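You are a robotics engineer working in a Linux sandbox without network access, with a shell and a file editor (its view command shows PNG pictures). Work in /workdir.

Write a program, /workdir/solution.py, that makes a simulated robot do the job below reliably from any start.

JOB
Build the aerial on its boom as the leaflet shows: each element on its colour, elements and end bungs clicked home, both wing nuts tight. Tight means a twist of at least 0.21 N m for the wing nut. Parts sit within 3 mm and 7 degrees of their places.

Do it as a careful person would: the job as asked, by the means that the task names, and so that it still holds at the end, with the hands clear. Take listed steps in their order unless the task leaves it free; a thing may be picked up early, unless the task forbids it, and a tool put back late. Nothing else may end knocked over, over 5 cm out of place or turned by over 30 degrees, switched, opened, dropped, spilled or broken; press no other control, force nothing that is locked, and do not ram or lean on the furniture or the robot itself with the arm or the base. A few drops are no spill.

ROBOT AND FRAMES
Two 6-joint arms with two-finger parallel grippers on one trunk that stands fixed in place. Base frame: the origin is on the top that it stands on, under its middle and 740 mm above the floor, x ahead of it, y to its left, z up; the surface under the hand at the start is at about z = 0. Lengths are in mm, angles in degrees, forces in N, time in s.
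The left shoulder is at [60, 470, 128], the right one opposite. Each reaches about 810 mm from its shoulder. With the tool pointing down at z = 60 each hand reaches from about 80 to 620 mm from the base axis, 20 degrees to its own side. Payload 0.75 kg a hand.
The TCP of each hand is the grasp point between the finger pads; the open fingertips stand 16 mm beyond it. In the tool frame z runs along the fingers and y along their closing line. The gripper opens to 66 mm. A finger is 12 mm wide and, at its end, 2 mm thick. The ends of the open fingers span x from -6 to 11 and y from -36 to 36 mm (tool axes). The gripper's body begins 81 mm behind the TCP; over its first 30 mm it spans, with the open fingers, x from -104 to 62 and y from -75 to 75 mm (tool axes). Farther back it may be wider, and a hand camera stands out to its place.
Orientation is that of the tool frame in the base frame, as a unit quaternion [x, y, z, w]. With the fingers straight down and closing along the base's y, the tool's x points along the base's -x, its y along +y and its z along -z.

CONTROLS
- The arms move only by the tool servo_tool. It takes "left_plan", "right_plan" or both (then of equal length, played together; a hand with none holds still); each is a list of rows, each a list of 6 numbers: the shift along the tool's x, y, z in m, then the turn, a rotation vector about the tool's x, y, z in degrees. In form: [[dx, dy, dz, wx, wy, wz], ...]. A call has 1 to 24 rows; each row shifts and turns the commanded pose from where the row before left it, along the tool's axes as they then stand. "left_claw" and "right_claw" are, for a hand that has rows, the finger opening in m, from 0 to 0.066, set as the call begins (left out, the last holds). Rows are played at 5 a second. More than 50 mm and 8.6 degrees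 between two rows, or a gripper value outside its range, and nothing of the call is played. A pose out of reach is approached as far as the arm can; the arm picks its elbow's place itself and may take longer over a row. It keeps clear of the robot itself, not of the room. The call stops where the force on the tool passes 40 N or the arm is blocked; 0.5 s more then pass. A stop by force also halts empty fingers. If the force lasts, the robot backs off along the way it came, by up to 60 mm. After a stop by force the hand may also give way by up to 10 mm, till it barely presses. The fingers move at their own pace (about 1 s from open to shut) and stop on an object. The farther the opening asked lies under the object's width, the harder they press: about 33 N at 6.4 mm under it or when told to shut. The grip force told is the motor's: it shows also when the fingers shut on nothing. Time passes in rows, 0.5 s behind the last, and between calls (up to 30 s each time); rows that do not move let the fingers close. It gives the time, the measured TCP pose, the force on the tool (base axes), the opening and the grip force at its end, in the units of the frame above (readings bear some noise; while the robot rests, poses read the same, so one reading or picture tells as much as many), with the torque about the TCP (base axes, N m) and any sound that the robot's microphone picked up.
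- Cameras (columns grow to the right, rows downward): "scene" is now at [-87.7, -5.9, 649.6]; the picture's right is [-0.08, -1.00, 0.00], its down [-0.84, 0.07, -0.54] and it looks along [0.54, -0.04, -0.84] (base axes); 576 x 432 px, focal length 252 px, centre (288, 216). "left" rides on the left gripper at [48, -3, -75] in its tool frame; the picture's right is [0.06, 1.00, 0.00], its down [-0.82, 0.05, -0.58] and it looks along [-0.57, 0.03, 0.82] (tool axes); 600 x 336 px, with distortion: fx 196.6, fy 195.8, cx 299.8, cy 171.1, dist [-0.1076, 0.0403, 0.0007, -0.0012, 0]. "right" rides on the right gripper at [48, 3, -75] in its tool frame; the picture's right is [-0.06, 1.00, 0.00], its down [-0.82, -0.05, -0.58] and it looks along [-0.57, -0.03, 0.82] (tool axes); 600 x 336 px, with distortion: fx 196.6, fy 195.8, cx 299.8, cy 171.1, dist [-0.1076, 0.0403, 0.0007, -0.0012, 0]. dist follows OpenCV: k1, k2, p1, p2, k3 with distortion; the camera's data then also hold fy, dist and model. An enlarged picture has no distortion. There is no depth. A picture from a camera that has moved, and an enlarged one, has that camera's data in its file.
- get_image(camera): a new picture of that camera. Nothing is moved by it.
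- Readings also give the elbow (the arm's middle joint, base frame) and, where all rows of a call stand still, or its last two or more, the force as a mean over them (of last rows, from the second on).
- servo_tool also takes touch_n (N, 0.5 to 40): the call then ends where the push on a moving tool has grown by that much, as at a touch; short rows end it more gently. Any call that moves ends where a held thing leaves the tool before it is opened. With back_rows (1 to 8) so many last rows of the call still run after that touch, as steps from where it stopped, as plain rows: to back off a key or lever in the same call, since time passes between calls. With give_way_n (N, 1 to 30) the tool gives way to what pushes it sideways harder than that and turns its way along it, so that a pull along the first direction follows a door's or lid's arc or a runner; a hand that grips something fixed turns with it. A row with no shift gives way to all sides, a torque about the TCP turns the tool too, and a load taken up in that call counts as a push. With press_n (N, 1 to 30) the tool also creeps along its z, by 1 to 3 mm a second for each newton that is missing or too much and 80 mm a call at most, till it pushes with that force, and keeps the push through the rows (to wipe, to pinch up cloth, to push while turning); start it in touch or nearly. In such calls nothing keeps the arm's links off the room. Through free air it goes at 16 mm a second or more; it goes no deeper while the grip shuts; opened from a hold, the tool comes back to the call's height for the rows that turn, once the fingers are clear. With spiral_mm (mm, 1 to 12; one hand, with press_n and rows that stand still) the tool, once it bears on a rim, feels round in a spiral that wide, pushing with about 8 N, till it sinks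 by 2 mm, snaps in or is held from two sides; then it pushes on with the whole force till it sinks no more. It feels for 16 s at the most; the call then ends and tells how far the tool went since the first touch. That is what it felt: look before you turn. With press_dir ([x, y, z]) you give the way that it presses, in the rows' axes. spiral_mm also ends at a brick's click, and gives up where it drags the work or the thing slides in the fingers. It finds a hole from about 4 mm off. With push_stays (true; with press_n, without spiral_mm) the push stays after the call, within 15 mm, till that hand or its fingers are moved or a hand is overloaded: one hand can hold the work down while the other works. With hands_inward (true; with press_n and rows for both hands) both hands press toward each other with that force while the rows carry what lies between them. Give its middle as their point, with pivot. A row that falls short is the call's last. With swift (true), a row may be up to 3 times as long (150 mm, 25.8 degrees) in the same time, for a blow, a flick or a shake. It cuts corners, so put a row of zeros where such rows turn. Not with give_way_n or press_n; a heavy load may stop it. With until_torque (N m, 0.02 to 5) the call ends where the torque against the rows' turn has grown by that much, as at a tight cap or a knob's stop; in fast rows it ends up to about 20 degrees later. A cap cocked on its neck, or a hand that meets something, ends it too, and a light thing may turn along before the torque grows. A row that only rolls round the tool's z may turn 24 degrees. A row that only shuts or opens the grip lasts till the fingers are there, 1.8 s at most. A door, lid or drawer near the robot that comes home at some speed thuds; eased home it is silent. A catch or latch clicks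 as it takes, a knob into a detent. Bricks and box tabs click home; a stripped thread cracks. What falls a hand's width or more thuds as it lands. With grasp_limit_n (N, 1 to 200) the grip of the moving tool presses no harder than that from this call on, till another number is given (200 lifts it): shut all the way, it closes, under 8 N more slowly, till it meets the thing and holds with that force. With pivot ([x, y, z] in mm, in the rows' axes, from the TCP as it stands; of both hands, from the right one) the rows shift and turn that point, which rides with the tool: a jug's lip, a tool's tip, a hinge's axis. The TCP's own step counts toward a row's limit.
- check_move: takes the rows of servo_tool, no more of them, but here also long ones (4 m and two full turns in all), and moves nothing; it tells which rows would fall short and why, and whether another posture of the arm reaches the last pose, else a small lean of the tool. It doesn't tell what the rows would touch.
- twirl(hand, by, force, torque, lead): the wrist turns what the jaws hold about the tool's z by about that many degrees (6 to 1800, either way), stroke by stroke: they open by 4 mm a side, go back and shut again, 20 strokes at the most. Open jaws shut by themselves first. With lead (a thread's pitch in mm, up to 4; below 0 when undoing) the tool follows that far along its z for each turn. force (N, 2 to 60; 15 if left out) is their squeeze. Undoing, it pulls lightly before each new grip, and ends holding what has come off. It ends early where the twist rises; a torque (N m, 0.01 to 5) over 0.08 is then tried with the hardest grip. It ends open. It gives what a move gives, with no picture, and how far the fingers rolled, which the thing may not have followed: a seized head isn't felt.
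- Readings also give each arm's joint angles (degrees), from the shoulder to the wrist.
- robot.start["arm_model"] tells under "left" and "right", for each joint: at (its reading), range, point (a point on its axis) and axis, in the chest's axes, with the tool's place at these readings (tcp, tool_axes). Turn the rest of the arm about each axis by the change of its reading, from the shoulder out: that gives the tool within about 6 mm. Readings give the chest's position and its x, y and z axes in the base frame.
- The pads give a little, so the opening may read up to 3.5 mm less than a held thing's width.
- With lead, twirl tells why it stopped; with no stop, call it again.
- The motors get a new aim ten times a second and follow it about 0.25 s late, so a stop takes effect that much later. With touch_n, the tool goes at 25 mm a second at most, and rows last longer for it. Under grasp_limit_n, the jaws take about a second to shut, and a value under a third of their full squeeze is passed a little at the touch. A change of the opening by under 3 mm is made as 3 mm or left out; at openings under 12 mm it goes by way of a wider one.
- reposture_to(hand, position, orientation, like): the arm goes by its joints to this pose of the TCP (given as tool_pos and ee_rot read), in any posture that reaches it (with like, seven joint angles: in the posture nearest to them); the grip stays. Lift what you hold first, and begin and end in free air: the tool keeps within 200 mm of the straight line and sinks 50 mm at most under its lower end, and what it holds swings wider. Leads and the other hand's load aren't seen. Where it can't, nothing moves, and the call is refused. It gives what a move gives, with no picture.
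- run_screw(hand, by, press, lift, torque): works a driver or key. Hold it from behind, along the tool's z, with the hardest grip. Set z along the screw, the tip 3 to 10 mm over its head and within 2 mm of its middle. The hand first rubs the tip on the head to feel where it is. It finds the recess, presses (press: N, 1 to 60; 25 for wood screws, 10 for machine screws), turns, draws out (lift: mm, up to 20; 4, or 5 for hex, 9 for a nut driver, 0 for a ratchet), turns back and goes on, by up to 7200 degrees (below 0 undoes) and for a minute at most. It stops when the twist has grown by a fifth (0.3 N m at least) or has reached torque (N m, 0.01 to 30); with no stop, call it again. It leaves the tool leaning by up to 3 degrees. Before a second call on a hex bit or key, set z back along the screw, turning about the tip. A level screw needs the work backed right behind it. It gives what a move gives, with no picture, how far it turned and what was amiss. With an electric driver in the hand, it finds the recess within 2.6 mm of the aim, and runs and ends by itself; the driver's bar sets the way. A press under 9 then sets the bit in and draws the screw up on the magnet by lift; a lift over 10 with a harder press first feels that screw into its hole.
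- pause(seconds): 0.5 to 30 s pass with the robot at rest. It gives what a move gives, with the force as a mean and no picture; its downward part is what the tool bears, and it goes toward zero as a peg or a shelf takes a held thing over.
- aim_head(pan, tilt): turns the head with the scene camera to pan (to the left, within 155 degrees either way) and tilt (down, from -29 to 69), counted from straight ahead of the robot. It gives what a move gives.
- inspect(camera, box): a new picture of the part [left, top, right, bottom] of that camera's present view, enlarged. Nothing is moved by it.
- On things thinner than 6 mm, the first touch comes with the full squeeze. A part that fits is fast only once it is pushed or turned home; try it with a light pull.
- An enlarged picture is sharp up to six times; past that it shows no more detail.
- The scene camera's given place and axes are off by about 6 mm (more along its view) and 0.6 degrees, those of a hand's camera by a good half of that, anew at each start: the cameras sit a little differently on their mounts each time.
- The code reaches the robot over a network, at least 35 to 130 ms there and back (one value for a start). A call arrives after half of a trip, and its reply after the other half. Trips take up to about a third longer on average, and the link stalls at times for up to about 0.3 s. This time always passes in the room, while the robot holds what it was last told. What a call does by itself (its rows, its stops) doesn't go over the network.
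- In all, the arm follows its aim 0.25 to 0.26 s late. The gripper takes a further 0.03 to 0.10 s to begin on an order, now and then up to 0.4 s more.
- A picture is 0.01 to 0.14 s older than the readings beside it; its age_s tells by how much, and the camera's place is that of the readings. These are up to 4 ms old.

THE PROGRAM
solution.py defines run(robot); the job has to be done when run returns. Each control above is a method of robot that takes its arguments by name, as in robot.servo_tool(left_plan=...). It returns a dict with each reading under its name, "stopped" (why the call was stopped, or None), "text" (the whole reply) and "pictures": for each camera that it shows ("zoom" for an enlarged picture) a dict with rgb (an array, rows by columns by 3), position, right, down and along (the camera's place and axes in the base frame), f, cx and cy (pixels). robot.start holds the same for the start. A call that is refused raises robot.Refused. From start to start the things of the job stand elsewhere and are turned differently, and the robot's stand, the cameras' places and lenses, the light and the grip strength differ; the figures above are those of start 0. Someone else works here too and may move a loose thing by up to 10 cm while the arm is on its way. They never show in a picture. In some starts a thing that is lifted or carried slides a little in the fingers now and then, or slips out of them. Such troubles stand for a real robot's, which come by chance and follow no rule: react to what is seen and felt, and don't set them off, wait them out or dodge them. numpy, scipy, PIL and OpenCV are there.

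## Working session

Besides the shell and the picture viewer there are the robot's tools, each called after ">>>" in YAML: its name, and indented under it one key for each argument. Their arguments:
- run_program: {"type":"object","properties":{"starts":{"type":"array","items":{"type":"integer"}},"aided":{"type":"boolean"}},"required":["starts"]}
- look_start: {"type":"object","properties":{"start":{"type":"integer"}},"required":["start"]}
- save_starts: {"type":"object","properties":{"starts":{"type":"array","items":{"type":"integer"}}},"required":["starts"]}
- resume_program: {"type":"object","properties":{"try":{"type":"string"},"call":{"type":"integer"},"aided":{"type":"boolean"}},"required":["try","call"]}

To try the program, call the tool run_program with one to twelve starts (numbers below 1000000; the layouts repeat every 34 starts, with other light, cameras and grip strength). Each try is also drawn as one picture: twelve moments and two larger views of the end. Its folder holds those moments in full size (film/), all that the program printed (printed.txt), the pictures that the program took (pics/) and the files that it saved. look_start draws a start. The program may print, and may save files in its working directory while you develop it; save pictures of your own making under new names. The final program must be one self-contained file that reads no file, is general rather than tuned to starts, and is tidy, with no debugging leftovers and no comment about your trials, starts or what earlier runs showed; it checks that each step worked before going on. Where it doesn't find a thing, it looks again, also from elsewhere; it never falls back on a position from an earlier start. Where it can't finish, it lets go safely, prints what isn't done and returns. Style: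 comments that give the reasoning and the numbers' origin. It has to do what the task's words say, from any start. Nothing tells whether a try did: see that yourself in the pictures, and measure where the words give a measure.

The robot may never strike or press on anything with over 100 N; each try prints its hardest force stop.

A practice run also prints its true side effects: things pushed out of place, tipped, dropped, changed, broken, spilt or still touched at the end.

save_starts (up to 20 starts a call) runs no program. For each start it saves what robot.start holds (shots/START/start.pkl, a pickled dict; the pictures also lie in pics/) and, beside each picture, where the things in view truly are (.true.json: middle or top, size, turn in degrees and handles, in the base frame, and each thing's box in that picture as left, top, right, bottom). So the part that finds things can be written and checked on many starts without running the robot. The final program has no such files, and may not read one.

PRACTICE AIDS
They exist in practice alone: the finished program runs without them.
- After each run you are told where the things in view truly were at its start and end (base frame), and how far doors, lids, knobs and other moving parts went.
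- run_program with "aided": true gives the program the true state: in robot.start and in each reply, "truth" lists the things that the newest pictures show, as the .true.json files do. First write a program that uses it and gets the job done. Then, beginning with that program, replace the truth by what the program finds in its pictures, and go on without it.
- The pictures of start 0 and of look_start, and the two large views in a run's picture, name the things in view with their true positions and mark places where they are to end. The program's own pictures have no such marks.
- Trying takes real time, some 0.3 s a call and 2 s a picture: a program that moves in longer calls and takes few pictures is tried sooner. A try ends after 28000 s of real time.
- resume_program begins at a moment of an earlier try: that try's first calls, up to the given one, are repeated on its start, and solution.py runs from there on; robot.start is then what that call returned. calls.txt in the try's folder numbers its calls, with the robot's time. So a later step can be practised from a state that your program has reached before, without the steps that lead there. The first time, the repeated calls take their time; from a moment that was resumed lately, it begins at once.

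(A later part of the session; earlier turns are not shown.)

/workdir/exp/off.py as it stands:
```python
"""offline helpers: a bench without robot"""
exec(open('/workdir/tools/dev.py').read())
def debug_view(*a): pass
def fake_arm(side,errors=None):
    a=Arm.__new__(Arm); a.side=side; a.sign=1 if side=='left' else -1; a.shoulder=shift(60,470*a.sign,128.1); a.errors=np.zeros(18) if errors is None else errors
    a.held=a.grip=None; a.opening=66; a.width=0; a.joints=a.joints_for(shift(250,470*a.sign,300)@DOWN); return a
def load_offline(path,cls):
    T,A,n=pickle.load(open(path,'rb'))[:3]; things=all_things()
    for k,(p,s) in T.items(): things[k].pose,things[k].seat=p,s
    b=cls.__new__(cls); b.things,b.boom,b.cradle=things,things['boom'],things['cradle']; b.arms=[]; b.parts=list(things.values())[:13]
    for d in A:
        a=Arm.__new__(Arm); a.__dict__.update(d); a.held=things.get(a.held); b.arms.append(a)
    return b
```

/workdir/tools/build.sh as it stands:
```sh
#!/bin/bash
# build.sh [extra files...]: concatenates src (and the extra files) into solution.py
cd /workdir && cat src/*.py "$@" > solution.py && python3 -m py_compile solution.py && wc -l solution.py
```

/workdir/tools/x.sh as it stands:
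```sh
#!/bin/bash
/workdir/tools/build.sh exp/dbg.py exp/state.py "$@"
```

```bash
cd /workdir && sleep 240; cat /tmp/pl_all.txt; ps aux | grep p2.py | head -3; cat /tmp/o1.txt /tmp/o2.txt | cut -c1-900
```

```text
0 29 moves 25s 1bu:r10>(302,-140) 1bu:r0* 2bu:l12>(170,40) 2bu:l10>(180,33) 2bu:l0* red:r10>(500,-500) red:r0* yel:r0* gre:r12>(506,-189) gre:r10>(440,-410) gre:r0* blu:r12>(212,-200) blu:r10>(200,-200) blu:r0* whi:r22>(260,-428) whi:r11>(260,-440) whi:r0* ref:l5>(243,92) dip:l0>(260,-20) dip:r0* blo:r0* cov:r0* ref:l0* 1nu:r12>(170,-70) 1nu:r29>(170,-80) 1nu:r0* 2nu:r17>(495,-282) 2nu:r29>(170,-80) 2nu:l0*
1 26 moves 21s 1bu:l10>(127,100) 1bu:r5* 2bu:l10>(270,123) 2bu:l5* gre:r12~>(272,-140) blo:r10>(260,160) cov:l0>(170,100) red:r0* yel:r10~>(500,-260) yel:r0* gre:r10>(260,-140) gre:r0* blu:r11>(110,-230) blu:r0* whi:l12>(159,-14) whi:r10>(170,-20) whi:r0* dip:l0* blo:l0* cov:l0* ref:l0* 1nu:r12>(470,-310) 1nu:r29>(230,-80) 1nu:l0* 2nu:r29>(200,-80) 2nu:l0*
2 25 moves 24s 1bu:r10>(133,50) 1bu:r0* 2bu:r10>(150,-43) 2bu:l0* blo:l10>(440,100) 1nu:r35>(140,-40) 2nu:r17>(110,90) red:r10>(470,-500) red:r0* yel:r10>(230,-200) yel:r0* gre:r10>(440,-320) gre:r0* blu:r0* whi:r17>(230,-368) whi:r11>(230,-380) whi:r0* dip:l0* blo:l0* cov:r0* ref:l0* 1nu:r29>(140,-50) 1nu:r0* 2nu:l29>(110,100) 2nu:l0*
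3 25 moves 24s 1bu:r11>(260,-127) 1bu:r5* 2bu:l10>(260,142) 2bu:l0* blo:r0>(230,-80) 1nu:r43f>(174,32) red:r10>(320,-470) red:r0* yel:r10>(260,-290) yel:r0* gre:r24f~>(506,-279) gre:r11>(500,-290) gre:r0* blu:r10>(500,-350) blu:r0* whi:r0* dip:l0* blo:l0* cov:r0>(230,-80) cov:l0* ref:l5* 1nu:l11>(140,40) 1nu:l0* 2nu:r11>(140,-80) 2nu:l0*
4 27 moves 21s 1bu:l10>(300,33) 1bu:r5* 2bu:l10>(260,142) 2bu:l0* gre:r24f~>(194,-30) red:r10>(500,-380) red:r0* yel:r12>(459,-194) yel:r10>(500,-170) yel:r0* gre:l10>(200,-20) gre:r0* blu:r10>(320,-470) blu:r0* whi:r11>(170,-290) whi:r0* dip:l0* blo:r0>(200,-50) blo:l0* cov:r10~>(230,-80) cov:l0* ref:l5* 1nu:r11>(200,-80) 1nu:l0* 2nu:r12>(500,-250) 2nu:r29>(230,-80) 2nu:l0*
5 27 moves 25s 1bu:l10>(163,89) 1bu:r0* 2bu:r10>(163,20) 2bu:l0* blo:r0>(170,10) 2nu:r12>(207,95) red:r10>(290,-320) red:r0* yel:r10>(140,-170) yel:r0* gre:r12>(270,-164) gre:r11>(260,-170) gre:r0* blu:r11>(440,-350) blu:r0* whi:r11>(110,-260) whi:r0* dip:l2f~>(290,130) dip:l0* blo:l0* cov:r10>(140,-80) cov:l0* ref:l0* 1nu:r11>(200,-50) 1nu:l0* 2nu:l11>(170,100) 2nu:l0*
6 28 moves 20s 1bu:r10>(260,-122) 1bu:r0* ref:l0>(418,206) 2bu:l10>(159,-86) 2bu:l0* cov:r0>(200,-110) red:r11>(260,-440) red:r0* yel:r10>(500,-410) yel:r0* gre:r10>(500,-320) gre:r0* blu:r12>(480,-494) blu:r11>(470,-500) blu:r0* whi:r10>(170,-260) whi:r0* dip:l0>(230,70) dip:r0* blo:r0* cov:r0* ref:l0* 1nu:r24f>(200,-149) 1nu:r11>(200,-140) 1nu:r0* 2nu:r12>(225,-312) 2nu:r29>(170,-80) 2nu:l0*
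7 27 moves 24s 1bu:r10>(240,46) 1bu:r0* 2bu:l10>(133,-30) 2bu:l0* blo:r0>(140,40) red:r11>(380,-350) red:r0* yel:r12>(434,-159) yel:r10>(410,-350) yel:r0* gre:r12>(242,-260) gre:r10>(230,-260) gre:r0* blu:r11>(230,-350) blu:r0* whi:r10>(470,-230) whi:r0* dip:l0~* blo:l0* cov:r0>(110,-110) cov:l0* ref:l0* 1nu:r29>(110,-110) 1nu:l0* 2nu:r39f>(230,-370) 2nu:r11>(140,-80) 2nu:l0*
8 27 moves 24s 1bu:l10>(103,-60) 1bu:r0* 2bu:l12>(170,40) 2bu:l10>(176,80) 2bu:l0* gre:r32f~>(210,-104) blo:r0>(410,-20) red:r10>(320,-500) red:r0* yel:r11>(110,-260) yel:r0* gre:r10>(170,-200) gre:r0* blu:r10>(440,-410) blu:r0* whi:r12>(386,-279) whi:r11>(380,-290) whi:r0* dip:l0* blo:r0* cov:r0* ref:l0* 1nu:r22f>(380,-250) 1nu:r11>(380,-260) 1nu:r0* 2nu:r11>(110,-80) 2nu:l0*
9 27 moves 19s 1bu:l10>(159,93) 1bu:r5* 2bu:r10>(223,80) 2bu:l0* red:r11>(200,-320) red:r0* yel:r0* gre:r14f>(392,-350) gre:r11>(380,-350) gre:r0* blu:r17>(506,-369) blu:r10>(500,-380) blu:r0* whi:r12>(266,-489) whi:r11>(260,-500) whi:r0* dip:l6f~>(470,160) dip:l0* blo:l0* cov:r0>(230,-80) cov:l0* ref:l0* 1nu:r12>(470,-280) 1nu:r11>(230,-80) 1nu:l0* 2nu:r29>(200,-80) 2nu:l0*
10 26 moves 23s 1bu:r10>(260,-127) 1bu:r5* 2bu:r10>(236,-60) 2bu:l5* blo:r0>(200,-80) cov:r0>(230,-230) 1nu:r25f>(170,60) red:r10>(410,-380) red:r0* yel:r11>(260,-500) yel:r0* gre:r10>(470,-350) gre:r0* blu:r10>(470,-500) blu:r0* whi:r10>(260,-380) whi:r0* dip:l0* blo:r0* cov:r0* ref:l5* 1nu:l11>(170,100) 1nu:l0* 2nu:r14f>(470,-280) 2nu:r11>(200,-80) 2nu:l0*
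11 28 moves 25s 1bu:l10>(210,63) 1bu:r5* 2bu:r10>(240,3) 2bu:l0* gre:r17>(272,-20) 1nu:r12>(170,-250) red:r12>(350,-512) red:r10>(380,-500) red:r0* yel:r10>(500,-380) yel:r0* gre:l10>(260,-20) gre:r0* blu:r11>(320,-500) blu:r0* whi:r10>(290,-410) whi:r0* dip:l0>(200,70) dip:r0* blo:l0>(260,70) blo:r0* cov:r0* ref:l0* 1nu:r11>(170,-260) 1nu:r0* 2nu:r25f>(410,-490) 2nu:r29>(170,-80) 2nu:l0*
12 25 moves 17s 1bu:l10>(110,112) 1bu:r5* 2bu:l10>(210,153) 2bu:l0* gre:l32f~>(134,29) red:r10>(260,-290) red:r0* yel:r10>(410,-320) yel:r0* gre:l11>(140,40) gre:r0* blu:r41f~>(212,-140) blu:r10>(200,-140) blu:r0* whi:r11>(350,-500) whi:r0* dip:l0* blo:l0* cov:r0>(110,-110) cov:l0* ref:l0* 1nu:r29>(170,-80) 1nu:l0* 2nu:r11>(110,-110) 2nu:l0*
13 26 moves 21s 1bu:r10>(163,-9) 1bu:r0* 2bu:r10>(242,-80) 2bu:l0* cov:r0>(440,-290) 1nu:r17>(140,0) red:r12>(242,-230) red:r10>(230,-230) red:r0* yel:r11>(350,-440) yel:r0* gre:r10>(500,-410) gre:r0* blu:r22>(122,-260) blu:r11>(110,-260) blu:r0* whi:r10>(320,-500) whi:r0* dip:l0* blo:r0* cov:r0* ref:l0* 1nu:l11>(140,40) 1nu:l0* 2nu:r29>(170,-80) 2nu:l0*
14 25 moves 15s 1bu:r10>(260,-97) 1bu:r5* 2bu:r10>(270,-26) 2bu:l0* gre:r32f~>(272,-20) red:r12>(510,-494) red:r11>(500,-500) red:r0* yel:r11>(320,-470) yel:r0* gre:l10>(260,-20) gre:r0* whi:r10>(470,-500) whi:r0* dip:l0>(260,70) dip:r0* blo:r10~>(470,-380) blo:r0* cov:r0* ref:l5* 1nu:r32f>(225,-252) 1nu:r29>(230,-260) 1nu:r0* 2nu:r29>(170,-80) 2nu:l0*
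15 29 moves 24s 1bu:r10>(110,-152) 1bu:r0* 2bu:l11>(180,93) 2bu:l0* cov:l0>(110,100) red:r12>(122,-200) red:r10>(110,-200) red:r0* yel:r12>(170,-158) yel:r10>(140,-170) yel:r0* gre:r17>(374,-309) gre:r10>(380,-320) gre:r0* blu:r12~>(182,-230) blu:r10>(170,-230) blu:r0* whi:r12>(260,-398) whi:r11>(260,-410) whi:r0* dip:l0* blo:r0* cov:l0* ref:l0* 1nu:r12>(410,-430) 1nu:r11>(410,-440) 1nu:r0* 2nu:r11>(110,-80) 2nu:l0*
16 24 moves 15s 1bu:l10>(260,57) 1bu:r0* 2bu:r10>(193,20) 2bu:l0* red:r10>(440,-500) red:r0* yel:r0* gre:r17>(506,-279) gre:r10>(500,-290) gre:r0* blu:r11>(260,-470) blu:r0* whi:r11>(440,-380) whi:r0* dip:l0* blo:l0* cov:r11>(200,-80) cov:l0* ref:l0* 1nu:r29~>(200,-80) 1nu:l0* 2nu:r17>(110,-70) 2nu:r11>(110,-80) 2nu:l0*
17 25 moves 21s 1bu:r10>(260,-127) 1bu:r5* 2bu:l10>(240,-56) 2bu:l0* whi:r0>(470,-350) 2nu:r12>(230,-149) red:r10>(290,-470) red:r0* yel:r10>(440,-470) yel:r0* gre:r17>(464,-219) gre:r10>(290,-260) gre:r0* blu:r11>(350,-500) blu:r0* whi:r0* dip:l0>(170,100) dip:r0* blo:r0* cov:r0* ref:l0* 1nu:r29>(140,-80) 1nu:r0* 2nu:r11>(170,-80) 2nu:l0*
18 25 moves 16s 1bu:l10>(240,63) 1bu:r5* 2bu:l11>(270,-26) 2bu:l0* 2nu:r12>(140,-220) red:r10>(350,-500) red:r0* yel:r10~>(260,-140) yel:r0* gre:r12>(390,-404) gre:r11>(380,-410) gre:r0* blu:r11>(470,-440) blu:r0* whi:r11>(230,-380) whi:r0* dip:l0* blo:r0* cov:l0* ref:l0* 1nu:r12>(225,-192) 1nu:r29>(230,-200) 1nu:r0* 2nu:r11>(200,-80) 2nu:l0*
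19 27 moves 18s 1bu:r11>(260,-67) 1bu:r5* 2bu:l10>(270,3) 2bu:l0* 2nu:r17>(195,-102) red:r10>(230,-320) red:r0* yel:r12>(470,-398) yel:r10>(470,-410) yel:r0* gre:r10>(350,-470) gre:r0* blu:r11>(500,-500) blu:r0* whi:r11>(260,-440) whi:r0* dip:l0>(260,10) dip:r0* blo:r0* cov:l0>(260,70) cov:r0* ref:l0* 1nu:r40f>(130,-260) 1nu:r29>(140,-260) 1nu:r0* 2nu:r29>(170,-80) 2nu:l0*
agent     7295  0.0  0.0   4320  2684 ?        S    22:17   0:00 grep p2.py
0 29 moves 25s 1bu:r10>(302,-140) 1bu:r0* 2bu:l12>(170,40) 2bu:l10>(180,33) 2bu:l0* red:r10>(500,-500) red:r0* yel:r0* gre:r12>(506,-189) gre:r10>(440,-410) gre:r0* blu:r12>(212,-200) blu:r10>(200,-200) blu:r0* whi:r22>(260,-428) whi:r11>(260,-440) whi:r0* ref:l5>(243,92) dip:l0>(260,-20) dip:r0* blo:r0* cov:r0* ref:l0* 1nu:r12>(170,-70) 1nu:r29>(170,-80) 1nu:r0* 2nu:r17>(495,-282) 2nu:r29>(170,-80) 2nu:l0*
1 26 moves 21s 1bu:l10>(127,100) 1bu:r5* 2bu:l10>(270,123) 2bu:l5* gre:r12~>(272,-140) blo:r10>(260,160) cov:l0>(170,100) red:r0* yel:r10~>(500,-260) yel:r0* gre:r10>(260,-140) gre:r0* blu:r11>(110,-230) blu:r0* whi:l12>(159,-14) whi:r10>(170,-20) whi:r0* dip:l0* blo:l0* cov:l0* ref:l0* 1nu:r12>(470,-310) 1nu:r29>(230,-80) 1nu:l0* 2nu:r29>(200,-80) 2nu:l0*
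2 25 moves 24s 1bu:r10>(133,50) 1bu:r0* 2bu:r10>(150,-43) 2bu:l0* blo:l10>(440,100) 1nu:r35>(140,-40) 2nu:r17>(110,90) red:r10>(470,-500) red:r0* yel:r10>(230,-200) yel:r0* gre:r10>(440,-320) gre:r0* blu:r0* whi:r17>(230,-368) whi:r11>(230,-380) whi:r0* dip:l0* blo:l0* cov:r0* ref:l0* 1nu:r29>(140,-50) 1nu:r0* 2nu:l29>(110,100) 2nu:l0*
3 25 moves 24s 1bu:r11>(260,-127) 1bu:r5* 2bu:l10>(260,142) 2bu:l0* blo:r0>(230,-80) 1nu:r43f>(174,32) red:r10>(320,-470) red:r0* yel:r10>(260,-290) yel:r0* gre:r24f~>(506,-279) gre:r11>(500,-290) gre:r0* blu:r10>(500,-350) blu:r0* whi:r0* dip:l0* blo:l0* cov:r0>(230,-80) cov:l0* ref:l5* 1nu:l11>(140,40) 1nu:l0* 2nu:r11>(140,-80) 2nu:l0*
4 27 moves 21s 1bu:l10>(300,33) 1bu:r5* 2bu:l10>(260,142) 2bu:l0* gre:r24f~>(194,-30) red:r10>(500,-380) red:r0* yel:r12>(459,-194) yel:r10>(500,-170) yel:r0* gre:l10>(200,-20) gre:r0* blu:r10>(320,-470) blu:r0* whi:r11>(170,-290) whi:r0* dip:l0* blo:r0>(200,-50) blo:l0* cov:r10~>(230,-80) cov:l0* ref:l5* 1nu:r11>(200,-80) 1nu:l0* 2nu:r12>(500,-250) 2nu:r29>(230,-80) 2nu:l0*
5 27 moves 25s 1bu:l10>(163,89) 1bu:r0* 2bu:r10>(163,20) 2bu:l0* blo:r0>(170,10) 2nu:r12>(207,95) red:r10>(290,-320) red:r0* yel:r10>(140,-170) yel:r0* gre:r12>(270,-164) gre:r11>(260,-170) gre:r0* blu:r11>(440,-350) blu:r0* whi:r11>(110,-260) whi:r0* dip:l2f~>(290,130) dip:l0* blo:l0* cov:r10>(140,-80) cov:l0* ref:l0* 1nu:r11>(200,-50) 1nu:l0* 2nu:l11>(170,100) 2nu:l0*
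6 28 moves 20s 1bu:r10>(260,-122) 1bu:r0* ref:l0>(418,206) 2bu:l10>(159,-86) 2bu:l0* cov:r0>(200,-110) red:r11>(260,-440) red:r0* yel:r10>(500,-410) yel:r0* gre:r10>(500,-320) gre:r0* blu:r12>(480,-494) blu:r11>(470,-500) blu:r0* whi:r10>(170,-260) whi:r0* dip:l0>(230,70) dip:r0* blo:r0* cov:r0* ref:l0* 1nu:r24f>(200,-149) 1nu:r11>(200,-140) 1nu:r0* 2nu:r12>(225,-312) 2nu:r29>(170,-80) 2nu:l0*
7 27 moves 24s 1bu:r10>(240,46) 1bu:r0* 2bu:l10>(133,-30) 2bu:l0* blo:r0>(140,40) red:r11>(380,-350) red:r0* yel:r12>(434,-159) yel:r10>(410,-350) yel:r0* gre:r12>(242,-260) gre:r10>(230,-260) gre:r0* blu:r11>(230,-350) blu:r0* whi:r10>(470,-230) whi:r0* dip:l0~* blo:l0* cov:r0>(110,-110) cov:l0* ref:l0* 1nu:r29>(110,-110) 1nu:l0* 2nu:r39f>(230,-370) 2nu:r11>(140,-80) 2nu:l0*
8 27 moves 24s 1bu:l10>(103,-60) 1bu:r0* 2bu:l12>(170,40) 2bu:l10>(176,80) 2bu:l0* gre:r32f~>(210,-104) blo:r0>(410,-20) red:r10>(320,-500) red:r0* yel:r11>(110,-260) yel:r0* gre:r10>(170,-200) gre:r0* blu:r10>(440,-410) blu:r0* whi:r12>(386,-279) whi:r11>(380,-290) whi:r0* dip:l0* blo:r0* cov:r0* ref:l0* 1nu:r22f>(380,-250) 1nu:r11>(380,-260) 1nu:r0* 2nu:r11>(110,-80) 2nu:l0*
9 27 moves 19s 1bu:l10>(159,93) 1bu:r5* 2bu:r10>(223,80) 2bu:l0* red:r11>(200,-320) red:r0* yel:r0* gre:r14f>(392,-350) gre:r11>(380,-350) gre:r0* blu:r17>(506,-369) blu:r10>(500,-380) blu:r0* whi:r12>(266,-489) whi:r11>(260,-500) whi:r0* dip:l6f~>(470,160) dip:l0* blo:l0* cov:r0>(230,-80) cov:l0* ref:l0* 1nu:r12>(470,-280) 1nu:r11>(230,-80) 1nu:l0* 2nu:r29>(200,-80) 2nu:l0*
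10 26 moves 23s 1bu:r10>(260,-127) 1bu:r5* 2bu:r10>(236,-60) 2bu:l5* blo:r0>(200,-80) cov:r0>(230,-230) 1nu:r25f>(170,60) red:r10>(410,-380) red:r0* yel:r11>(260,-500) yel:r0* gre:r10>(470,-350) gre:r0* blu:r10>(470,-500) blu:r0* whi:r10>(260,-380) whi:r0* dip:l0* blo:r0* cov:r0* ref:l5* 1nu:l11>(170,100) 1nu:l0* 2nu:r14f>(470,-280) 2nu:r11>(200,-80) 2nu:l0*
11 28 moves 25s 1bu:l10>(210,63) 1bu:r5* 2bu:r10>(240,3) 2bu:l0* gre:r17>(272,-20) 1nu:r12>(170,-250) red:r12>(350,-512) red:r10>(380,-500) red:r0* yel:r10>(500,-380) yel:r0* gre:l10>(260,-20) gre:r0* blu:r11>(320,-500) blu:r0* whi:r10>(290,-410) whi:r0* dip:l0>(200,70) dip:r0* blo:l0>(260,70) blo:r0* cov:r0* ref:l0* 1nu:r11>(170,-260) 1nu:r0* 2nu:r25f>(410,-490) 2nu:r29>(170,-80) 2nu:l0*
12 25 moves 17s 1bu:l10>(110,112) 1bu:r5* 2bu:l10>(210,153) 2bu:l0* gre:l32f~>(134,29) red:r10>(260,-290) red:r0* yel:r10>(410,-320) yel:r0* gre:l11>(140,40) gre:r0* blu:r41f~>(212,-140) blu:r10>(200,-140) blu:r0* whi:r11>(350,-500) whi:r0* dip:l0* blo:l0* cov:r0>(110,-110) cov:l0* ref:l0* 1nu:r29>(170,-80) 1nu:l0* 2nu:r11>(110,-110) 2nu:l0*
13 26 moves 21s 1bu:r10>(163,-9) 1bu:r0* 2bu:r10>(242,-80) 2bu:l0* cov:r0>(440,-290) 1nu:r17>(140,0) red:r12>(242,-230) red:r10>(230,-230) red:r0* yel:r11>(350,-440) yel:r0* gre:r10>(500,-410) gre:r0* blu:r22>(122,-260) blu:r11>(110,-260) blu:r0* whi:r10>(320,-500) whi:r0* dip:l0* blo:r0* cov:r0* ref:l0* 1nu:l11>(140,40) 1nu:l0* 2nu:r29>(170,-80) 2nu:l0*
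14 25 moves 15s 1bu:r10>(260,-97) 1bu:r5* 2bu:r10>(270,-26) 2bu:l0* gre:r32f~>(272,-20) red:r12>(510,-494) red:r11>(500,-500) red:r0* yel:r11>(320,-470) yel:r0* gre:l10>(260,-20) gre:r0* whi:r10>(470,-500) whi:r0* dip:l0>(260,70) dip:r0* blo:r10~>(470,-380) blo:r0* cov:r0* ref:l5* 1nu:r32f>(225,-252) 1nu:r29>(230,-260) 1nu:r0* 2nu:r29>(170,-80) 2nu:l0*
15 29 moves 24s 1bu:r10>(110,-152) 1bu:r0* 2bu:l11>(180,93) 2bu:l0* cov:l0>(110,100) red:r12>(122,-200) red:r10>(110,-200) red:r0* yel:r12>(170,-158) yel:r10>(140,-170) yel:r0* gre:r17>(374,-309) gre:r10>(380,-320) gre:r0* blu:r12~>(182,-230) blu:r10>(170,-230) blu:r0* whi:r12>(260,-398) whi:r11>(260,-410) whi:r0* dip:l0* blo:r0* cov:l0* ref:l0* 1nu:r12>(410,-430) 1nu:r11>(410,-440) 1nu:r0* 2nu:r11>(110,-80) 2nu:l0*
16 24 moves 15s 1bu:l10>(260,57) 1bu:r0* 2bu:r10>(193,20) 2bu:l0* red:r10>(440,-500) red:r0* yel:r0* gre:r17>(506,-279) gre:r10>(500,-290) gre:r0* blu:r11>(260,-470) blu:r0* whi:r11>(440,-380) whi:r0* dip:l0* blo:l0* cov:r11>(200,-80) cov:l0* ref:l0* 1nu:r29~>(200,-80) 1nu:l0* 2nu:r17>(110,-70) 2nu:r11>(110,-80) 2nu:l0*
17 25 moves 21s 1bu:r10>(260,-127) 1bu:r5* 2bu:l10>(240,-56) 2bu:l0* whi:r0>(470,-350) 2nu:r12>(230,-149) red:r10>(290,-470) red:r0* yel:r10>(440,-470) yel:r0* gre:r17>(464,-219) gre:r10>(290,-260) gre:r0* blu:r11>(350,-500) blu:r0* whi:r0* dip:l0>(170,100) dip:r0* blo:r0* cov:r0* ref:l0* 1nu:r29>(140,-80) 1nu:r0* 2nu:r11>(170,-80) 2nu:l0*
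18 25 moves 16s 1bu:l10>(240,63) 1bu:r5* 2bu:l11>(270,-26) 2bu:l0* 2nu:r12>(140,-220) red:r10>(350,-500) red:r0* yel:r10~>(260,-140) yel:r0* gre:r12>(390,-404) gre:r11>(380,-410) gre:r0* blu:r11>(470,-440) blu:r0* whi:r11>(230,-380) whi:r0* dip:l0* blo:r0* cov:l0* ref:l0* 1nu:r12>(225,-192) 1nu:r29>(230,-200) 1nu:r0* 2nu:r11>(200,-80) 2nu:l0*
19 27 moves 18s 1bu:r11>(260,-67) 1bu:r5* 2bu:l10>(270,3) 2bu:l0* 2nu:r17>(195,-102) red:r10>(230,-320) red:r0* yel:r12>(470,-398) yel:r10>(470,-410) yel:r0* gre:r10>(350,-470) gre:r0* blu:r11>(500,-500) blu:r0* whi:r11>(260,-440) whi:r0* dip:l0>(260,10) dip:r0* blo:r0* cov:l0>(260,70) cov:r0* ref:l0* 1nu:r40f>(130,-260) 1nu:r29>(140,-260) 1nu:r0* 2nu:r29>(170,-80) 2nu:l0*
```

```bash
cd /workdir && df -h . | tail -1 && du -sh runs && tools/x.sh && tail -3 solution.py
```

```text
/dev/vda        252G  3.0G   79G   4% /
1.3G	runs
2306 solution.py
    return b
RESUME=None
DEBUG_TROUBLES=4
```

>>> run_program:
  starts: [16,19]
  aided: true

```text
start 16: the program ran to its end; ended at 1717 s after 974 calls; force stops 0; side effects: none; picture: runs/039_start16/film.png
truly, at the start (base frame, mm): loop dipole middle [166.0, 268.0, 9.0], turned -4.0 degrees; brass matching block middle [469.0, 215.0, 9.0], turned 87.0 degrees; orange rain cover middle [156.0, -302.0, 11.0], turned -71.0 degrees; three-rod reflector middle [493.0, 352.0, 42.0], turned -72.0 degrees; red element middle [463.0, -505.0, 9.0], turned -105.0 degrees; yellow element middle [362.0, -303.0, 12.0], turned -93.0 degrees; green element middle [595.0, -321.0, 9.0], turned 13.0 degrees; blue element middle [236.0, -508.0, 9.0], turned 9.0 degrees; white element middle [439.0, -384.0, 9.0], turned 68.0 degrees; wing nut middle [318.0, -162.0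, 7.0], turned -38.0 degrees; wing nut middle [103.0, -97.0, 7.0], turned -141.0 degrees; black end bung middle [250.0, 110.0, 12.0], turned -123.0 degrees; black end bung middle [202.0, -23.0, 12.0], turned -108.0 degrees; aerial boom middle [378.0, -10.0, 56.0], turned -90.0 degrees; leaflet middle [656.0, 30.0, 133.0], turned -94.0 degrees
truly, at the end (base frame, mm): loop dipole middle [377.0, 57.0, 45.0], turned -90.0 degrees; brass matching block middle [378.0, 57.0, 57.0], turned -90.0 degrees; orange rain cover middle [377.0, 56.0, 60.0], turned 90.0 degrees; three-rod reflector middle [410.0, 150.0, 53.0], turned -82.0 degrees; red element middle [377.0, -11.0, 48.0], turned -90.0 degrees; yellow element middle [377.0, -58.0, 48.0], turned 90.0 degrees; green element middle [377.0, -105.0, 48.0], turned 90.0 degrees; blue element middle [377.0, -152.0, 48.0], turned -90.0 degrees; white element middle [377.0, -199.0, 48.0], turned -90.0 degrees; wing nut middle [249.0, -151.0, 7.0], turned -7.0 degrees; wing nut middle [103.0, -97.0, 7.0], turned -141.0 degrees; black end bung middle [377.0, -253.0, 37.0], turned 55.0 degrees; black end bung middle [378.0, 231.0, 37.0], turned 0.0 degrees
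33]
STATE 858 wall 1304 cpu 197 sim 1535
MOVE 865 reflector left 0 mount [255. 147.  39.] mount
[v216]  spot reflector 0.61 [-0.91  1.8   0.37  0.64  0.78  0.32]
[v217]  spot reflector 0.61 [ 0.79 -0.78  1.27 -0.86 -0.36  0.24]
  closed 9.0 10 [-0.18  0.52 -0.72  0.18  0.11 -0.  ]
  grip reflector 0.56 0.66 [ 0.08  0.15 -0.71  0.02  0.47 -0.46] [-24.52   0.04  -8.96  -0.61 -20.52  -0.48] 9.0
[v218]  grip reflector 0.62 0.63 [ 0.41  0.22 -1.06 -0.13 -0.29 -0.19] [ 0.51 -0.01 -1.32  0.02 -0.24 -0.18] 9.0
[v219]  aerial 0.44 [-1.67 -0.91 -0.47] [-0.03 -0.29 -0.44]
[v220]  boom 0.35 [-1.61 -0.93 -0.56] [-0.07 -0.31 -0.42]
  peck [0. 0.] [ 0.27 -2.   14.64 -0.74 -0.54  0.23] past entry 0.4 [ 0.2 -1.  -0.5]
   push [-2.88  0.72  8.07 -0.17  0.42  0.1 ] [ 1.2  -1.86  0.33]
  grip reflector 0.69 0.65 [ 0.77 -0.88 -1.89  0.49 -0.32  0.26] [ 0.53 -1.65 -0.58  0.66  1.01  0.42] 9.0
[v221]  down [-0.38 -0.07  1.58  0.11  0.06 -0.06] [ 0.2 -1.6 -0.7]
  push [ 0.62 -0.46  0.88 -0.24 -0.18 -0.  ] [ 0.24 -2.13 11.35]
  aerial 0.37 [-0.02 -0.87 -0.5 ] [-0.09 -0.07 -0.37]
Trying again: the boom can't be made out
STATE 905 wall 1377 cpu 205 sim 1618
STATE 905 wall 1377 cpu 205 sim 1618
MOVE 913 first nut right 22 free [  58. -687.    6.] [ 260. -491.]
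[v222]  spot first nut 0.07 [-16.58  20.15  10.24   3.    -0.88   2.08]
Trying again: the first nut is not where it was
STATE 921 wall 1399 cpu 209 sim 1648
[v223]  search first nut [127. 443.] 0.35 0.0
[v224]  search first nut [ 89. 399.] 0.09 0.0
[v225]  search first nut [ 129. -439.] 0.29 0.0
[v226]  search first nut [ 125. -425.] 0.23 0.0
[v227]  search first nut [  93. -391.] 0.37 0.0
[v228]  search first nut [  80. -384.] 0.21 0.0
[v229]  search first nut [432. 141.] 0.42 0.41
[v230]  search first nut [ 235. -141.] 0.78 0.78
MOVE 937 first nut right 29 move [ 238. -144.    7.] [200. -80.]
[v231]  spot first nut 0.38 [-0.8   2.04  1.41  1.06  4.8  -0.13]
Trying again: out of reach
STATE 945 wall 1431 cpu 216 sim 1682
MOVE 953 first nut right 28 move [ 237. -142.    8.] [200. -80.]
Trying again: no clear way for the right hand
STATE 956 wall 1446 cpu 221 sim 1700
MOVE 962 first nut right 28 move [ 237. -142.    8.] [200. -80.]
Trying again: no clear way for the right hand
STATE 965 wall 1456 cpu 225 sim 1708
MOVE 971 first nut right 28 move [ 237. -142.    8.] [200. -80.]
Trying again: no clear way for the right hand
Stopped: the first nut can't be fitted
STATE 974 wall 1468 cpu 230 sim 1717
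Not done: first nut, second nut

start 19: the program ran to its end; ended at 2480 s after 1419 calls; force stops 0; side effects: aerial nut1 is still touched; picture: runs/039_start19/film.png
truly, at the start (base frame, mm): loop dipole middle [464.0, 400.0, 9.0], turned 64.0 degrees; brass matching block middle [253.0, -204.0, 9.0], turned 33.0 degrees; orange rain cover middle [307.0, 139.0, 11.0], turned -49.0 degrees; three-rod reflector middle [291.0, 240.0, 42.0], turned 87.0 degrees; red element middle [376.0, -643.0, 9.0], turned 6.0 degrees; yellow element middle [382.0, -389.0, 9.0], turned 64.0 degrees; green element middle [332.0, -478.0, 9.0], turned -98.0 degrees; blue element middle [531.0, -588.0, 9.0], turned -165.0 degrees; white element middle [205.0, -473.0, 9.0], turned 15.0 degrees; wing nut middle [437.0, -275.0, 7.0], turned -111.0 degrees; wing nut middle [120.0, -277.0, 7.0], turned -94.0 degrees; black end bung middle [315.0, 29.0, 12.0], turned -74.0 degrees; black end bung middle [259.0, -69.0, 12.0], turned -64.0 degrees; aerial boom middle [378.0, -110.0, 56.0], turned -90.0 degrees; leaflet middle [623.0, -141.0, 133.0], turned -100.0 degrees
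truly, at the end (base frame, mm): loop dipole middle [377.0, -36.0, 45.0], turned -90.0 degrees; brass matching block middle [377.0, -36.0, 57.0], turned -90.0 degrees; orange rain cover middle [377.0, -36.0, 60.0], turned 0.0 degrees; three-rod reflector middle [378.0, 63.0, 78.0], turned -90.0 degrees; red element middle [378.0, -103.0, 48.0], turned 90.0 degrees; yellow element middle [378.0, -150.0, 48.0], turned 90.0 degrees; green element middle [378.0, -197.0, 48.0], turned -90.0 degrees; blue element middle [378.0, -244.0, 48.0], turned 90.0 degrees; white element middle [378.0, -291.0, 48.0], turned 90.0 degrees; wing nut middle [378.0, -35.0, 79.0], turned 111.0 degrees; wing nut middle [249.0, 471.0, 285.0], turned 25.0 degrees; black end bung middle [378.0, -345.0, 37.0], turned 0.0 degrees; black end bung middle [378.0, 139.0, 37.0], turned 180.0 degrees; tool block middle [368.0, 770.0, 35.0], turned 0.0 degrees
5] [ 1.25 -0.72 -0.38 -0.21 -0.08  0.26]
   twist 150.0 0.51 12.9 [ -1.36 -10.45  -2.87] [ 1.08 -0.64 -0.59 -0.02 -0.18  0.29]
   twist 156.0 0.5 12.9 [ 1.79 -6.39 -3.24] [ 0.54 -0.38  0.03 -0.05 -0.19  0.39]
[v296]  nut 0.57 [-68.57   0.72  72.99] yaw 111
STATE 1343 wall 2080 cpu 309 sim 2358
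MOVE 1351 second nut right 29 move [ 123. -276.    7.] [ 140. -110.]
[v297]  spot second nut 0.66 [-1.56  0.13  2.43 -0.48  0.39  0.18]
[v298]  spot second nut 0.67 [-0.37  0.12  0.01  0.17  0.11 -0.09]
  closed 7.1 8.2 [-0.37  0.04 -0.    0.11 -0.06 -0.01]
  grip second nut 0.69 0.79 [-0.23  0.11  0.26 -0.04  0.08 -0.05] [-0.55  0.15  0.84 -0.09  0.04 -0.08] 7.1
[v299]  grip second nut 0.83 0.83 [ 0.03 -0.16  0.08  0.51  0.13  0.42] [ 0.02 -0.16  0.09  0.5   0.14  0.4 ] 7.1
[v300][v301]  spot second nut 0.63 [0.55 0.47 3.07 0.37 0.42 0.14]
STATE 1372 wall 2112 cpu 311 sim 2404
MOVE 1380 second nut left 0 mount [ 141. -110.   12.] mount
[v302]  spot second nut 0.62 [-0.51 -3.24  1.03 -0.64  0.35 -0.2 ]
[v303]  spot second nut 0.7 [-0.06 -0.17  0.61 -0.14 -0.15  0.09]
  closed 12.4 13.6 [ 0.26 -0.35  0.45  0.01 -0.2  -0.26]
  grip second nut 0.63 0.66 [-0.45  0.02  0.42  0.08 -0.5  -0.22] [-0.57  0.02  0.62  0.01 -0.58 -0.19] 12.4
[v304]  grip second nut 0.31 0.33 [ 0.04  0.11  0.35 -1.46  0.55 -0.71] [-7.04 -7.65 -4.34 -8.99 -0.22  0.12] 11.7
  grip second nut 0.31 0.52 [ 0.04  0.11  0.35 -1.46  0.55 -0.71] [20.14 -9.22  4.49 -3.13 70.3  -3.17] 11.7
[v305]Trying again: the second nut has swung round in the fingers
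  grip second nut 0.51 0.65 [-0.07  0.11  0.12 -0.28  0.48 -0.37] [ 0.7   0.17 -1.   -0.51  5.21 -0.53] 11.7
[v306]Trying again: there is no room to put the second nut down
  grip second nut 0.52 0.64 [-0.21  0.06  0.57 -0.13  0.24  0.1 ] [-0.04  0.08 -0.28 -0.22  0.52 -0.62] 11.7
[v307]Trying again: there is no room to put the second nut down
  grip second nut 0.64 0.64 [-0.27 -0.01  0.76 -0.13 -0.59  0.16] [-0.05  0.03 -0.05 -0.17  0.08 -0.37] 11.7
[v308]Trying again: there is no room to put the second nut down
  grip second nut 0.64 0.63 [-0.14 -0.01  0.38 -0.13 -0.11 -0.04] [ 0.08  0.03 -0.47 -0.11  0.61 -0.41] 11.7
[v309]Trying again: there is no room to put the second nut down
Stopped: the second nut can't be fitted
  grip second nut 0.52 0.65 [-0.04  0.    0.18  0.12  0.31  0.25] [ 0.13  0.05 -0.62  0.11  0.65  0.11] 11.7
[v310]While clearing away: there is no room to put the second nut down
STATE 1419 wall 2175 cpu 316 sim 2480
Not done: second nut
```

```bash
cd /workdir && ls runs | tail -4 && sed 's/\[v\([0-9]*\)\]/<\1>/g' runs/039_start16/printed.txt | grep -v "  search\|  spot\|  grip\|closed" | cut -c1-170 | head -230
```

```text
037_start1
038_start1
039_start16
039_start19
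<1>stand 0.6922303006306071 [ 0.    0.   -3.15  0.19  0.14 -0.  ]
<2>leaflet 0.96 0.52 [644.62  38.15] [ 4.62  4.15 -0.44 -0.04 -0.05 -0.6 ]
<59><60><61><62><63><64><65>calib left [  0.45  -0.61   0.3   -0.78   0.19   4.65 -11.7    4.99   0.35  -0.06   0.46   0.     1.04  -0.46  -0.62  -0.05   0.03   0.05] [ar
<66><67><68><69><70><71><72>calib right [ 0.92 -0.55  0.24 -3.17  0.84 -0.49 -8.06 10.87  2.51 -0.43  0.71  0.01  1.31  0.2  -0.01  0.1  -0.09 -0.  ] [array([ 0.2, -0.4, 
STATE 123 wall 216 cpu 79 sim 234
MOVE 131 first bung left 10 move [238. 117.  12.] [260.  58.]
STATE 150 wall 249 cpu 82 sim 285
MOVE 158 first bung right 0 mount [259.  70.   8.] mount
<81>  aerial 0.94 [7.99 0.03 0.67] [ 0.01 -0.    0.12]
<82>  boom 0.95 [7.99 0.03 0.79] [ 0.02 -0.    0.12]
  aerial 0.89 [-7.85 -0.66  0.25] [0.   0.01 0.05]
<83>  boom 0.91 [-7.82 -0.67  0.32] [0.01 0.01 0.07]
  aerial 0.85 [ 0.34 -0.74  0.62] [-0.01  0.05  0.04]
<84>  boom 0.86 [ 0.45 -0.75  0.73] [-0.03  0.07  0.04]
  in [-0.03 -7.6  -1.9  -0.21  0.15 -0.03]
  push 4 [ 1.22 -2.99  0.95 -0.05 -0.05 -0.46] [-0.31  0.89  0.41  0.31  0.18 -0.  ] [ -4.05 -12.25  -3.01] [-2.61 10.66  4.66] False
  push 10 [ 1.1  -1.59  1.12  0.11 -0.06 -0.71] [-0.3   0.88  0.42  0.22  0.42 -0.01] [ -3.39 -17.49  -1.81] [-3.   18.86 -1.05] False
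  push 15 [ 0.12  1.81  1.6   0.68  0.03 -0.71] [-0.4   0.49  0.52  0.14  0.33 -0.01] [ -1.87 -23.09  -2.32] [-0.9  21.55  7.29] True
  aerial 0.85 [-1.79 -0.23  0.59] [-0.1   0.   -0.03]
<85>  boom 0.88 [-1.74 -0.23  0.62] [-0.09 -0.01 -0.01]
<86>  seat first bung 0.84 [ 0.03 -0.04 -0.06  0.04 -0.2  -0.38]
STATE 196 wall 309 cpu 86 sim 364
MOVE 205 second bung right 10 move [191. -16.  12.] [194.  20.]
STATE 225 wall 346 cpu 88 sim 420
MOVE 233 second bung left 0 mount [199.  10.  10.] mount
<95>  aerial 0.84 [-0.48  0.9   0.42] [0.23 0.09 0.05]
<96>  boom 0.84 [-0.51  0.9   0.51] [0.34 0.11 0.04]
  aerial 0.87 [0.06 0.49 0.51] [-0.03 -0.01  0.  ]
<97>  boom 0.88 [0.06 0.49 0.63] [-0.05 -0.01  0.  ]
  aerial 0.84 [-0.13  0.17  0.77] [-0.06 -0.04  0.06]
<98>  boom 0.85 [-0.23  0.16  0.9 ] [-0.08 -0.05  0.07]
  in [ 1.08  7.62  0.01  0.11  0.27 -0.06]
  push 4 [0.29 3.54 0.82 0.21 0.03 0.26] [-0.18 -1.12 -0.09 -0.16  0.16 -0.09] [-4.55 13.78 -2.54] [-0.81 -7.47  6.25] False
  push 10 [ 0.4   1.75  0.93 -0.03 -0.06  0.42] [-0.4  -1.55  0.08 -0.09  0.41 -0.09] [-3.89 18.9  -1.8 ] [ -1.49 -17.11   1.5 ] False
  push 15 [ 0.34 -1.84  2.05 -0.6  -0.01  0.67] [-0.42 -1.16  0.26 -0.01  0.49 -0.09] [-3.12 23.97 -2.52] [ -1.81 -23.12   5.94] True
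  aerial 0.86 [1.48 0.4  0.21] [ 0.04 -0.03  0.19]
<99>  boom 0.93 [1.48 0.45 0.34] [ 0.03 -0.03  0.15]
<100>  seat second bung 0.9 [ 0.16 -0.1  -1.13  0.44  0.12  0.36]
STATE 274 wall 415 cpu 92 sim 501
  gone first nut 0.0
MOVE 290 red element right 10 move [ 452. -500.    9.] [ 440. -500.]
STATE 313 wall 465 cpu 99 sim 562
MOVE 320 red element right 0 mount [ 442. -499.   12.] mount
<116>  aerial 0.72 [ 0.95  0.69 -0.31] [ 0.19  0.34 -0.05]
<117>  boom 0.68 [ 0.96  0.7  -0.32] [ 0.23  0.46 -0.05]
  push 4 [-0.04  0.38  1.62  0.35 -0.17 -0.02] [ 1.98  2.08 10.28] False
  push 10 [-0.13  0.18  1.34  0.23 -0.17  0.09] [ 2.75  3.24 13.94] False
  push 15 [-0.03  0.29  0.46  0.12 -0.17  0.09] [ 1.43  1.89 14.74] True
  aerial 0.71 [ 0.57  0.07 -0.07] [0.01 0.44 0.  ]
<118>  boom 0.74 [ 0.58  0.12 -0.04] [0.05 0.69 0.  ]
<119>  seat red element 0.69 [ 0.19  0.22  0.69 -0.05 -0.6  -0.03]
STATE 350 wall 519 cpu 103 sim 624
MOVE 358 yellow element right 10 move [ 351. -297.   12.] [ 290. -320.]
STATE 377 wall 563 cpu 116 sim 674
MOVE 385 yellow element right 0 mount [ 291. -322.   13.] mount
<128>  aerial 0.74 [-0.57 -0.07 -0.02] [ 0.11  0.26 -0.02]
<129>  boom 0.76 [-0.53 -0.09 -0.06] [ 0.18  0.22 -0.02]
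  push 4 [ 0.72  1.02  1.17  0.39 -0.19 -0.01] [ 3.3   4.31 12.55] False
  push 10 [ 0.41  0.72  0.87  0.39 -0.19 -0.  ] [ 2.01  2.2  16.26] False
  push 15 [ 0.4   0.63 -0.21  0.39 -0.31  0.01] [ 5.22  7.24 19.31] True
  aerial 0.65 [ 0.09 -0.42 -0.11] [0.14 0.41 0.  ]
<130>  boom 0.71 [ 0.11 -0.38 -0.15] [ 0.25  0.8  -0.01]
<131>  seat yellow element 0.64 [-0.04  0.44  0.51  0.3  -0.6  -0.14]
STATE 412 wall 618 cpu 122 sim 737
MOVE 420 green element right 17 move [ 583. -315.    9.] [ 506. -280.]
STATE 439 wall 654 cpu 125 sim 785
MOVE 447 green element right 10 move [ 500. -287.    9.] [ 500. -290.]
STATE 468 wall 692 cpu 129 sim 836
MOVE 476 green element right 0 mount [ 501. -293.   12.] mount
<145>  aerial 0.69 [-0.73 -0.4  -0.25] [ 0.1   0.07 -0.09]
<146>  boom 0.7 [-0.72 -0.43 -0.32] [ 0.16 -0.03 -0.07]
  push 4 [ 1.35 -0.19  1.19  0.17 -0.24 -0.29] [ 1.96  1.41 14.53] False
  push 10 [ 0.91 -0.59  0.06  0.28 -0.11  0.06] [ 3.21  2.7  17.95] True
  aerial 0.68 [-0.09  0.81  0.06] [0.21 0.56 0.01]
<147>  boom 0.73 [-0.09  0.79 -0.04] [0.28 0.82 0.  ]
<148>  seat green element 0.58 [ 0.15  0.07  0.24  0.05 -0.53 -0.03]
STATE 506 wall 748 cpu 135 sim 900
MOVE 514 blue element right 11 move [ 225. -505.    9.] [ 260. -470.]
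STATE 530 wall 782 cpu 138 sim 943
MOVE 538 blue element right 0 mount [ 261. -469.   13.] mount
<157>  aerial 0.66 [-0.43  0.63  0.14] [-0.07  0.25  0.  ]
<158>  boom 0.67 [-0.45  0.54  0.14] [-0.12  0.15  0.11]
  push 4 [-0.12 -0.49  1.14 -0.   -0.18 -0.02] [ 0.51 -0.86  5.9 ] False
  push 10 [-0.05 -0.5   0.81  0.11 -0.06 -0.01] [ 1.25  0.39 16.13] False
  push 15 [ 0.05 -0.5   0.61  0.11 -0.06 -0.13] [ 0.23 -0.25 18.31] False
  push 20 [ 0.02 -0.81 -0.3   0.11  0.06 -0.12] [ 4.1   2.96 22.04] True
  aerial 0.63 [ 1.17  0.02 -0.2 ] [0.19 0.35 0.09]
<159>  boom 0.66 [ 1.18 -0.02 -0.28] [0.23 0.64 0.12]
<160>  seat blue element 0.62 [ 0.05  0.06 -0.02  0.25 -0.5  -0.17]
STATE 566 wall 838 cpu 144 sim 1005
MOVE 574 white element right 11 move [ 428. -379.    9.] [ 440. -380.]
STATE 592 wall 875 cpu 146 sim 1052
MOVE 600 white element right 0 mount [ 439. -384.   12.] mount
<169>  aerial 0.68 [-0.17  0.17 -0.31] [0.11 0.19 0.05]
<170>  boom 0.63 [-0.08  0.18 -0.07] [0.12 0.01 0.09]
  push 4 [ 0.26  0.39  2.41  0.2  -0.3  -0.2 ] [0.97 1.25 5.27] False
  push 10 [ 0.33  0.4   2.09  0.32 -0.28  0.03] [ 2.81  3.18 15.24] False
  push 15 [ 0.13  0.6   1.11  0.21 -0.3  -0.42] [ 2.2   3.07 17.9 ] True
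  aerial 0.59 [ 0.2  -0.79 -0.29] [ 0.22  0.24 -0.05]
<171>  boom 0.64 [ 0.15 -0.86 -0.47] [0.29 0.32 0.13]
<172>  seat white element 0.6 [ 0.2   0.29  0.7   0.37 -0.4  -0.61]
STATE 629 wall 932 cpu 153 sim 1112
MOVE 637 dipole left 0 mount [154. 275.   9.] mount
<176>  aerial 0.87 [ 1.32 -0.58  0.23] [-0.02  0.15  0.03]
<177>  boom 0.87 [ 1.41 -0.56  0.28] [-0.02  0.18  0.04]
  peck [0. 0.] [ 0.88 -1.21 37.37 -0.58 -0.59  0.04] past entry 0.6 [ 0.5 -1.4  8.4]
   push [ 0.68 -1.31 37.39 -0.83 -0.36  0.04] [-0.39  0.65  2.5 ]
  peck [0.  1.2] [ 0.45 -0.97 30.68 -0.12  0.08  0.05] past entry 7.3 [ 1.4 -1.6  0. ]
<178>  down [ 0.   -0.24 17.09 -0.2  -0.02 -0.08] [-0.4  1.   0.2]
  down [ 0.26  0.6   3.38  0.14 -0.17 -0.06] [-0.5  0.7 -0.1]
  push [ 0.15  0.86 -0.81  0.21  0.08 -0.05] [-0.16  0.12  8.22]
  aerial 0.57 [-1.45 -1.06 -0.25] [ 0.09  0.   -0.12]
<179>  boom 0.86 [-0.97 -0.67 -0.31] [0.08 0.02 0.04]
<180>  seat dipole 0.6 [-0.57 -0.6  -0.01 -0.25  0.18 -0.01]
STATE 676 wall 1018 cpu 162 sim 1202
MOVE 684 block left 0 mount [455. 221.   8.] mount
<184>  aerial 0.59 [-0.82 -1.24 -0.07] [-0.29  0.15  0.18]
<185>  boom 0.75 [-0.48 -0.8  -0.55] [-0.56  0.59  0.07]
  peck [0. 0.] [ 0.89  0.6  29.66  0.03 -0.44 -0.12] past entry 4.3 [-1.6  2.3 -1.2]
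<186>  down [ 0.18 -0.65 21.39 -0.33 -0.12  0.01] [-0.4  1.2  0.1]
  down [ 0.23  0.06  5.9  -0.1   0.    0.04] [0.  0.7 0.5]
  down [-0.18  0.43  1.31 -0.11  0.12 -0.06] [-2.   2.3  0.3]
  push [ 0.22 -0.16  0.61 -0.22 -0.   -0.06] [ 1.24 -1.49 10.09]
  aerial 0.42 [ 0.3  -0.91  0.31] [ 0.54  0.11 -0.08]
<187>  boom 0.53 [ 0.84 -0.85  0.27] [ 0.49  0.13 -0.11]
<188>  seat block 0.87 [-0.63  0.02  0.23 -0.58  0.12 -0.  ]
STATE 719 wall 1079 cpu 168 sim 1275
MOVE 727 cover right 11 move [ 145. -297.   11.] [200. -80.]
STATE 745 wall 1113 cpu 170 sim 1319
MOVE 753 cover left 0 mount [201. -79.  13.] mount
<197>  aerial 0.58 [-0.42 -1.47 -1.04] [0.24 0.07 0.14]
<198>  boom 0.79 [-0.24 -1.08 -1.7 ] [0.15 0.48 0.07]
  peck [0. 0.] [-0.09  0.17  5.87  0.39  0.06 -0.07] past entry 9.1 [ 0.7 -0.5  0.4]
<199>  down [-0.1  -0.24  1.38 -0.06  0.03  0.17] [ 1.3 -1.4  7. ]
  push [-0.   -0.24  1.27 -0.29 -0.09  0.18] [ 1.83 -2.48 14.14]
  aerial 0.56 [ 0.77 -0.98 -0.42] [ 0.24 -0.02 -0.12]
<200>  boom 0.5 [ 0.5  -0.85 -0.35] [ 0.01  0.05 -0.02]
<201>  seat cover 0.86 [ 0.47 -0.44  0.25 -0.41 -0.18  0.11]
STATE 785 wall 1179 cpu 176 sim 1390
MOVE 793 reflector left 0 mount [477. 357.  42.] mount
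<205>  aerial 0.29 [-1.62 -0.65 -0.34] [-0.05 -0.22 -0.05]
Trying again: the boom can't be made out
STATE 823 wall 1243 cpu 188 sim 1466
MOVE 830 reflector left 0 mount [255. 144.  39.] mount
<212>  aerial 0.35 [-1.8  -1.31 -0.32] [ 0.01 -0.19 -0.65]
Trying again: the boom can't be made out
STATE 858 wall 1304 cpu 197 sim 1535
MOVE 865 reflector left 0 mount [255. 147.  39.] mount
<219>  aerial 0.44 [-1.67 -0.91 -0.47] [-0.03 -0.29 -0.44]
<220>  boom 0.35 [-1.61 -0.93 -0.56] [-0.07 -0.31 -0.42]
  peck [0. 0.] [ 0.27 -2.   14.64 -0.74 -0.54  0.23] past entry 0.4 [ 0.2 -1.  -0.5]
   push [-2.88  0.72  8.07 -0.17  0.42  0.1 ] [ 1.2  -1.86  0.33]
<221>  down [-0.38 -0.07  1.58  0.11  0.06 -0.06] [ 0.2 -1.6 -0.7]
  push [ 0.62 -0.46  0.88 -0.24 -0.18 -0.  ] [ 0.24 -2.13 11.35]
  aerial 0.37 [-0.02 -0.87 -0.5 ] [-0.09 -0.07 -0.37]
Trying again: the boom can't be made out
STATE 905 wall 1377 cpu 205 sim 1618
STATE 905 wall 1377 cpu 205 sim 1618
MOVE 913 first nut right 22 free [  58. -687.    6.] [ 260. -491.]
Trying again: the first nut is not where it was
STATE 921 wall 1399 cpu 209 sim 1648
MOVE 937 first nut right 29 move [ 238. -144.    7.] [200. -80.]
Trying again: out of reach
STATE 945 wall 1431 cpu 216 sim 1682
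MOVE 953 first nut right 28 move [ 237. -142.    8.] [200. -80.]
Trying again: no clear way for the right hand
STATE 956 wall 1446 cpu 221 sim 1700
MOVE 962 first nut right 28 move [ 237. -142.    8.] [200. -80.]
Trying again: no clear way for the right hand
STATE 965 wall 1456 cpu 225 sim 1708
MOVE 971 first nut right 28 move [ 237. -142.    8.] [200. -80.]
Trying again: no clear way for the right hand
Stopped: the first nut can't be fitted
STATE 974 wall 1468 cpu 230 sim 1717
Not done: first nut, second nut
```

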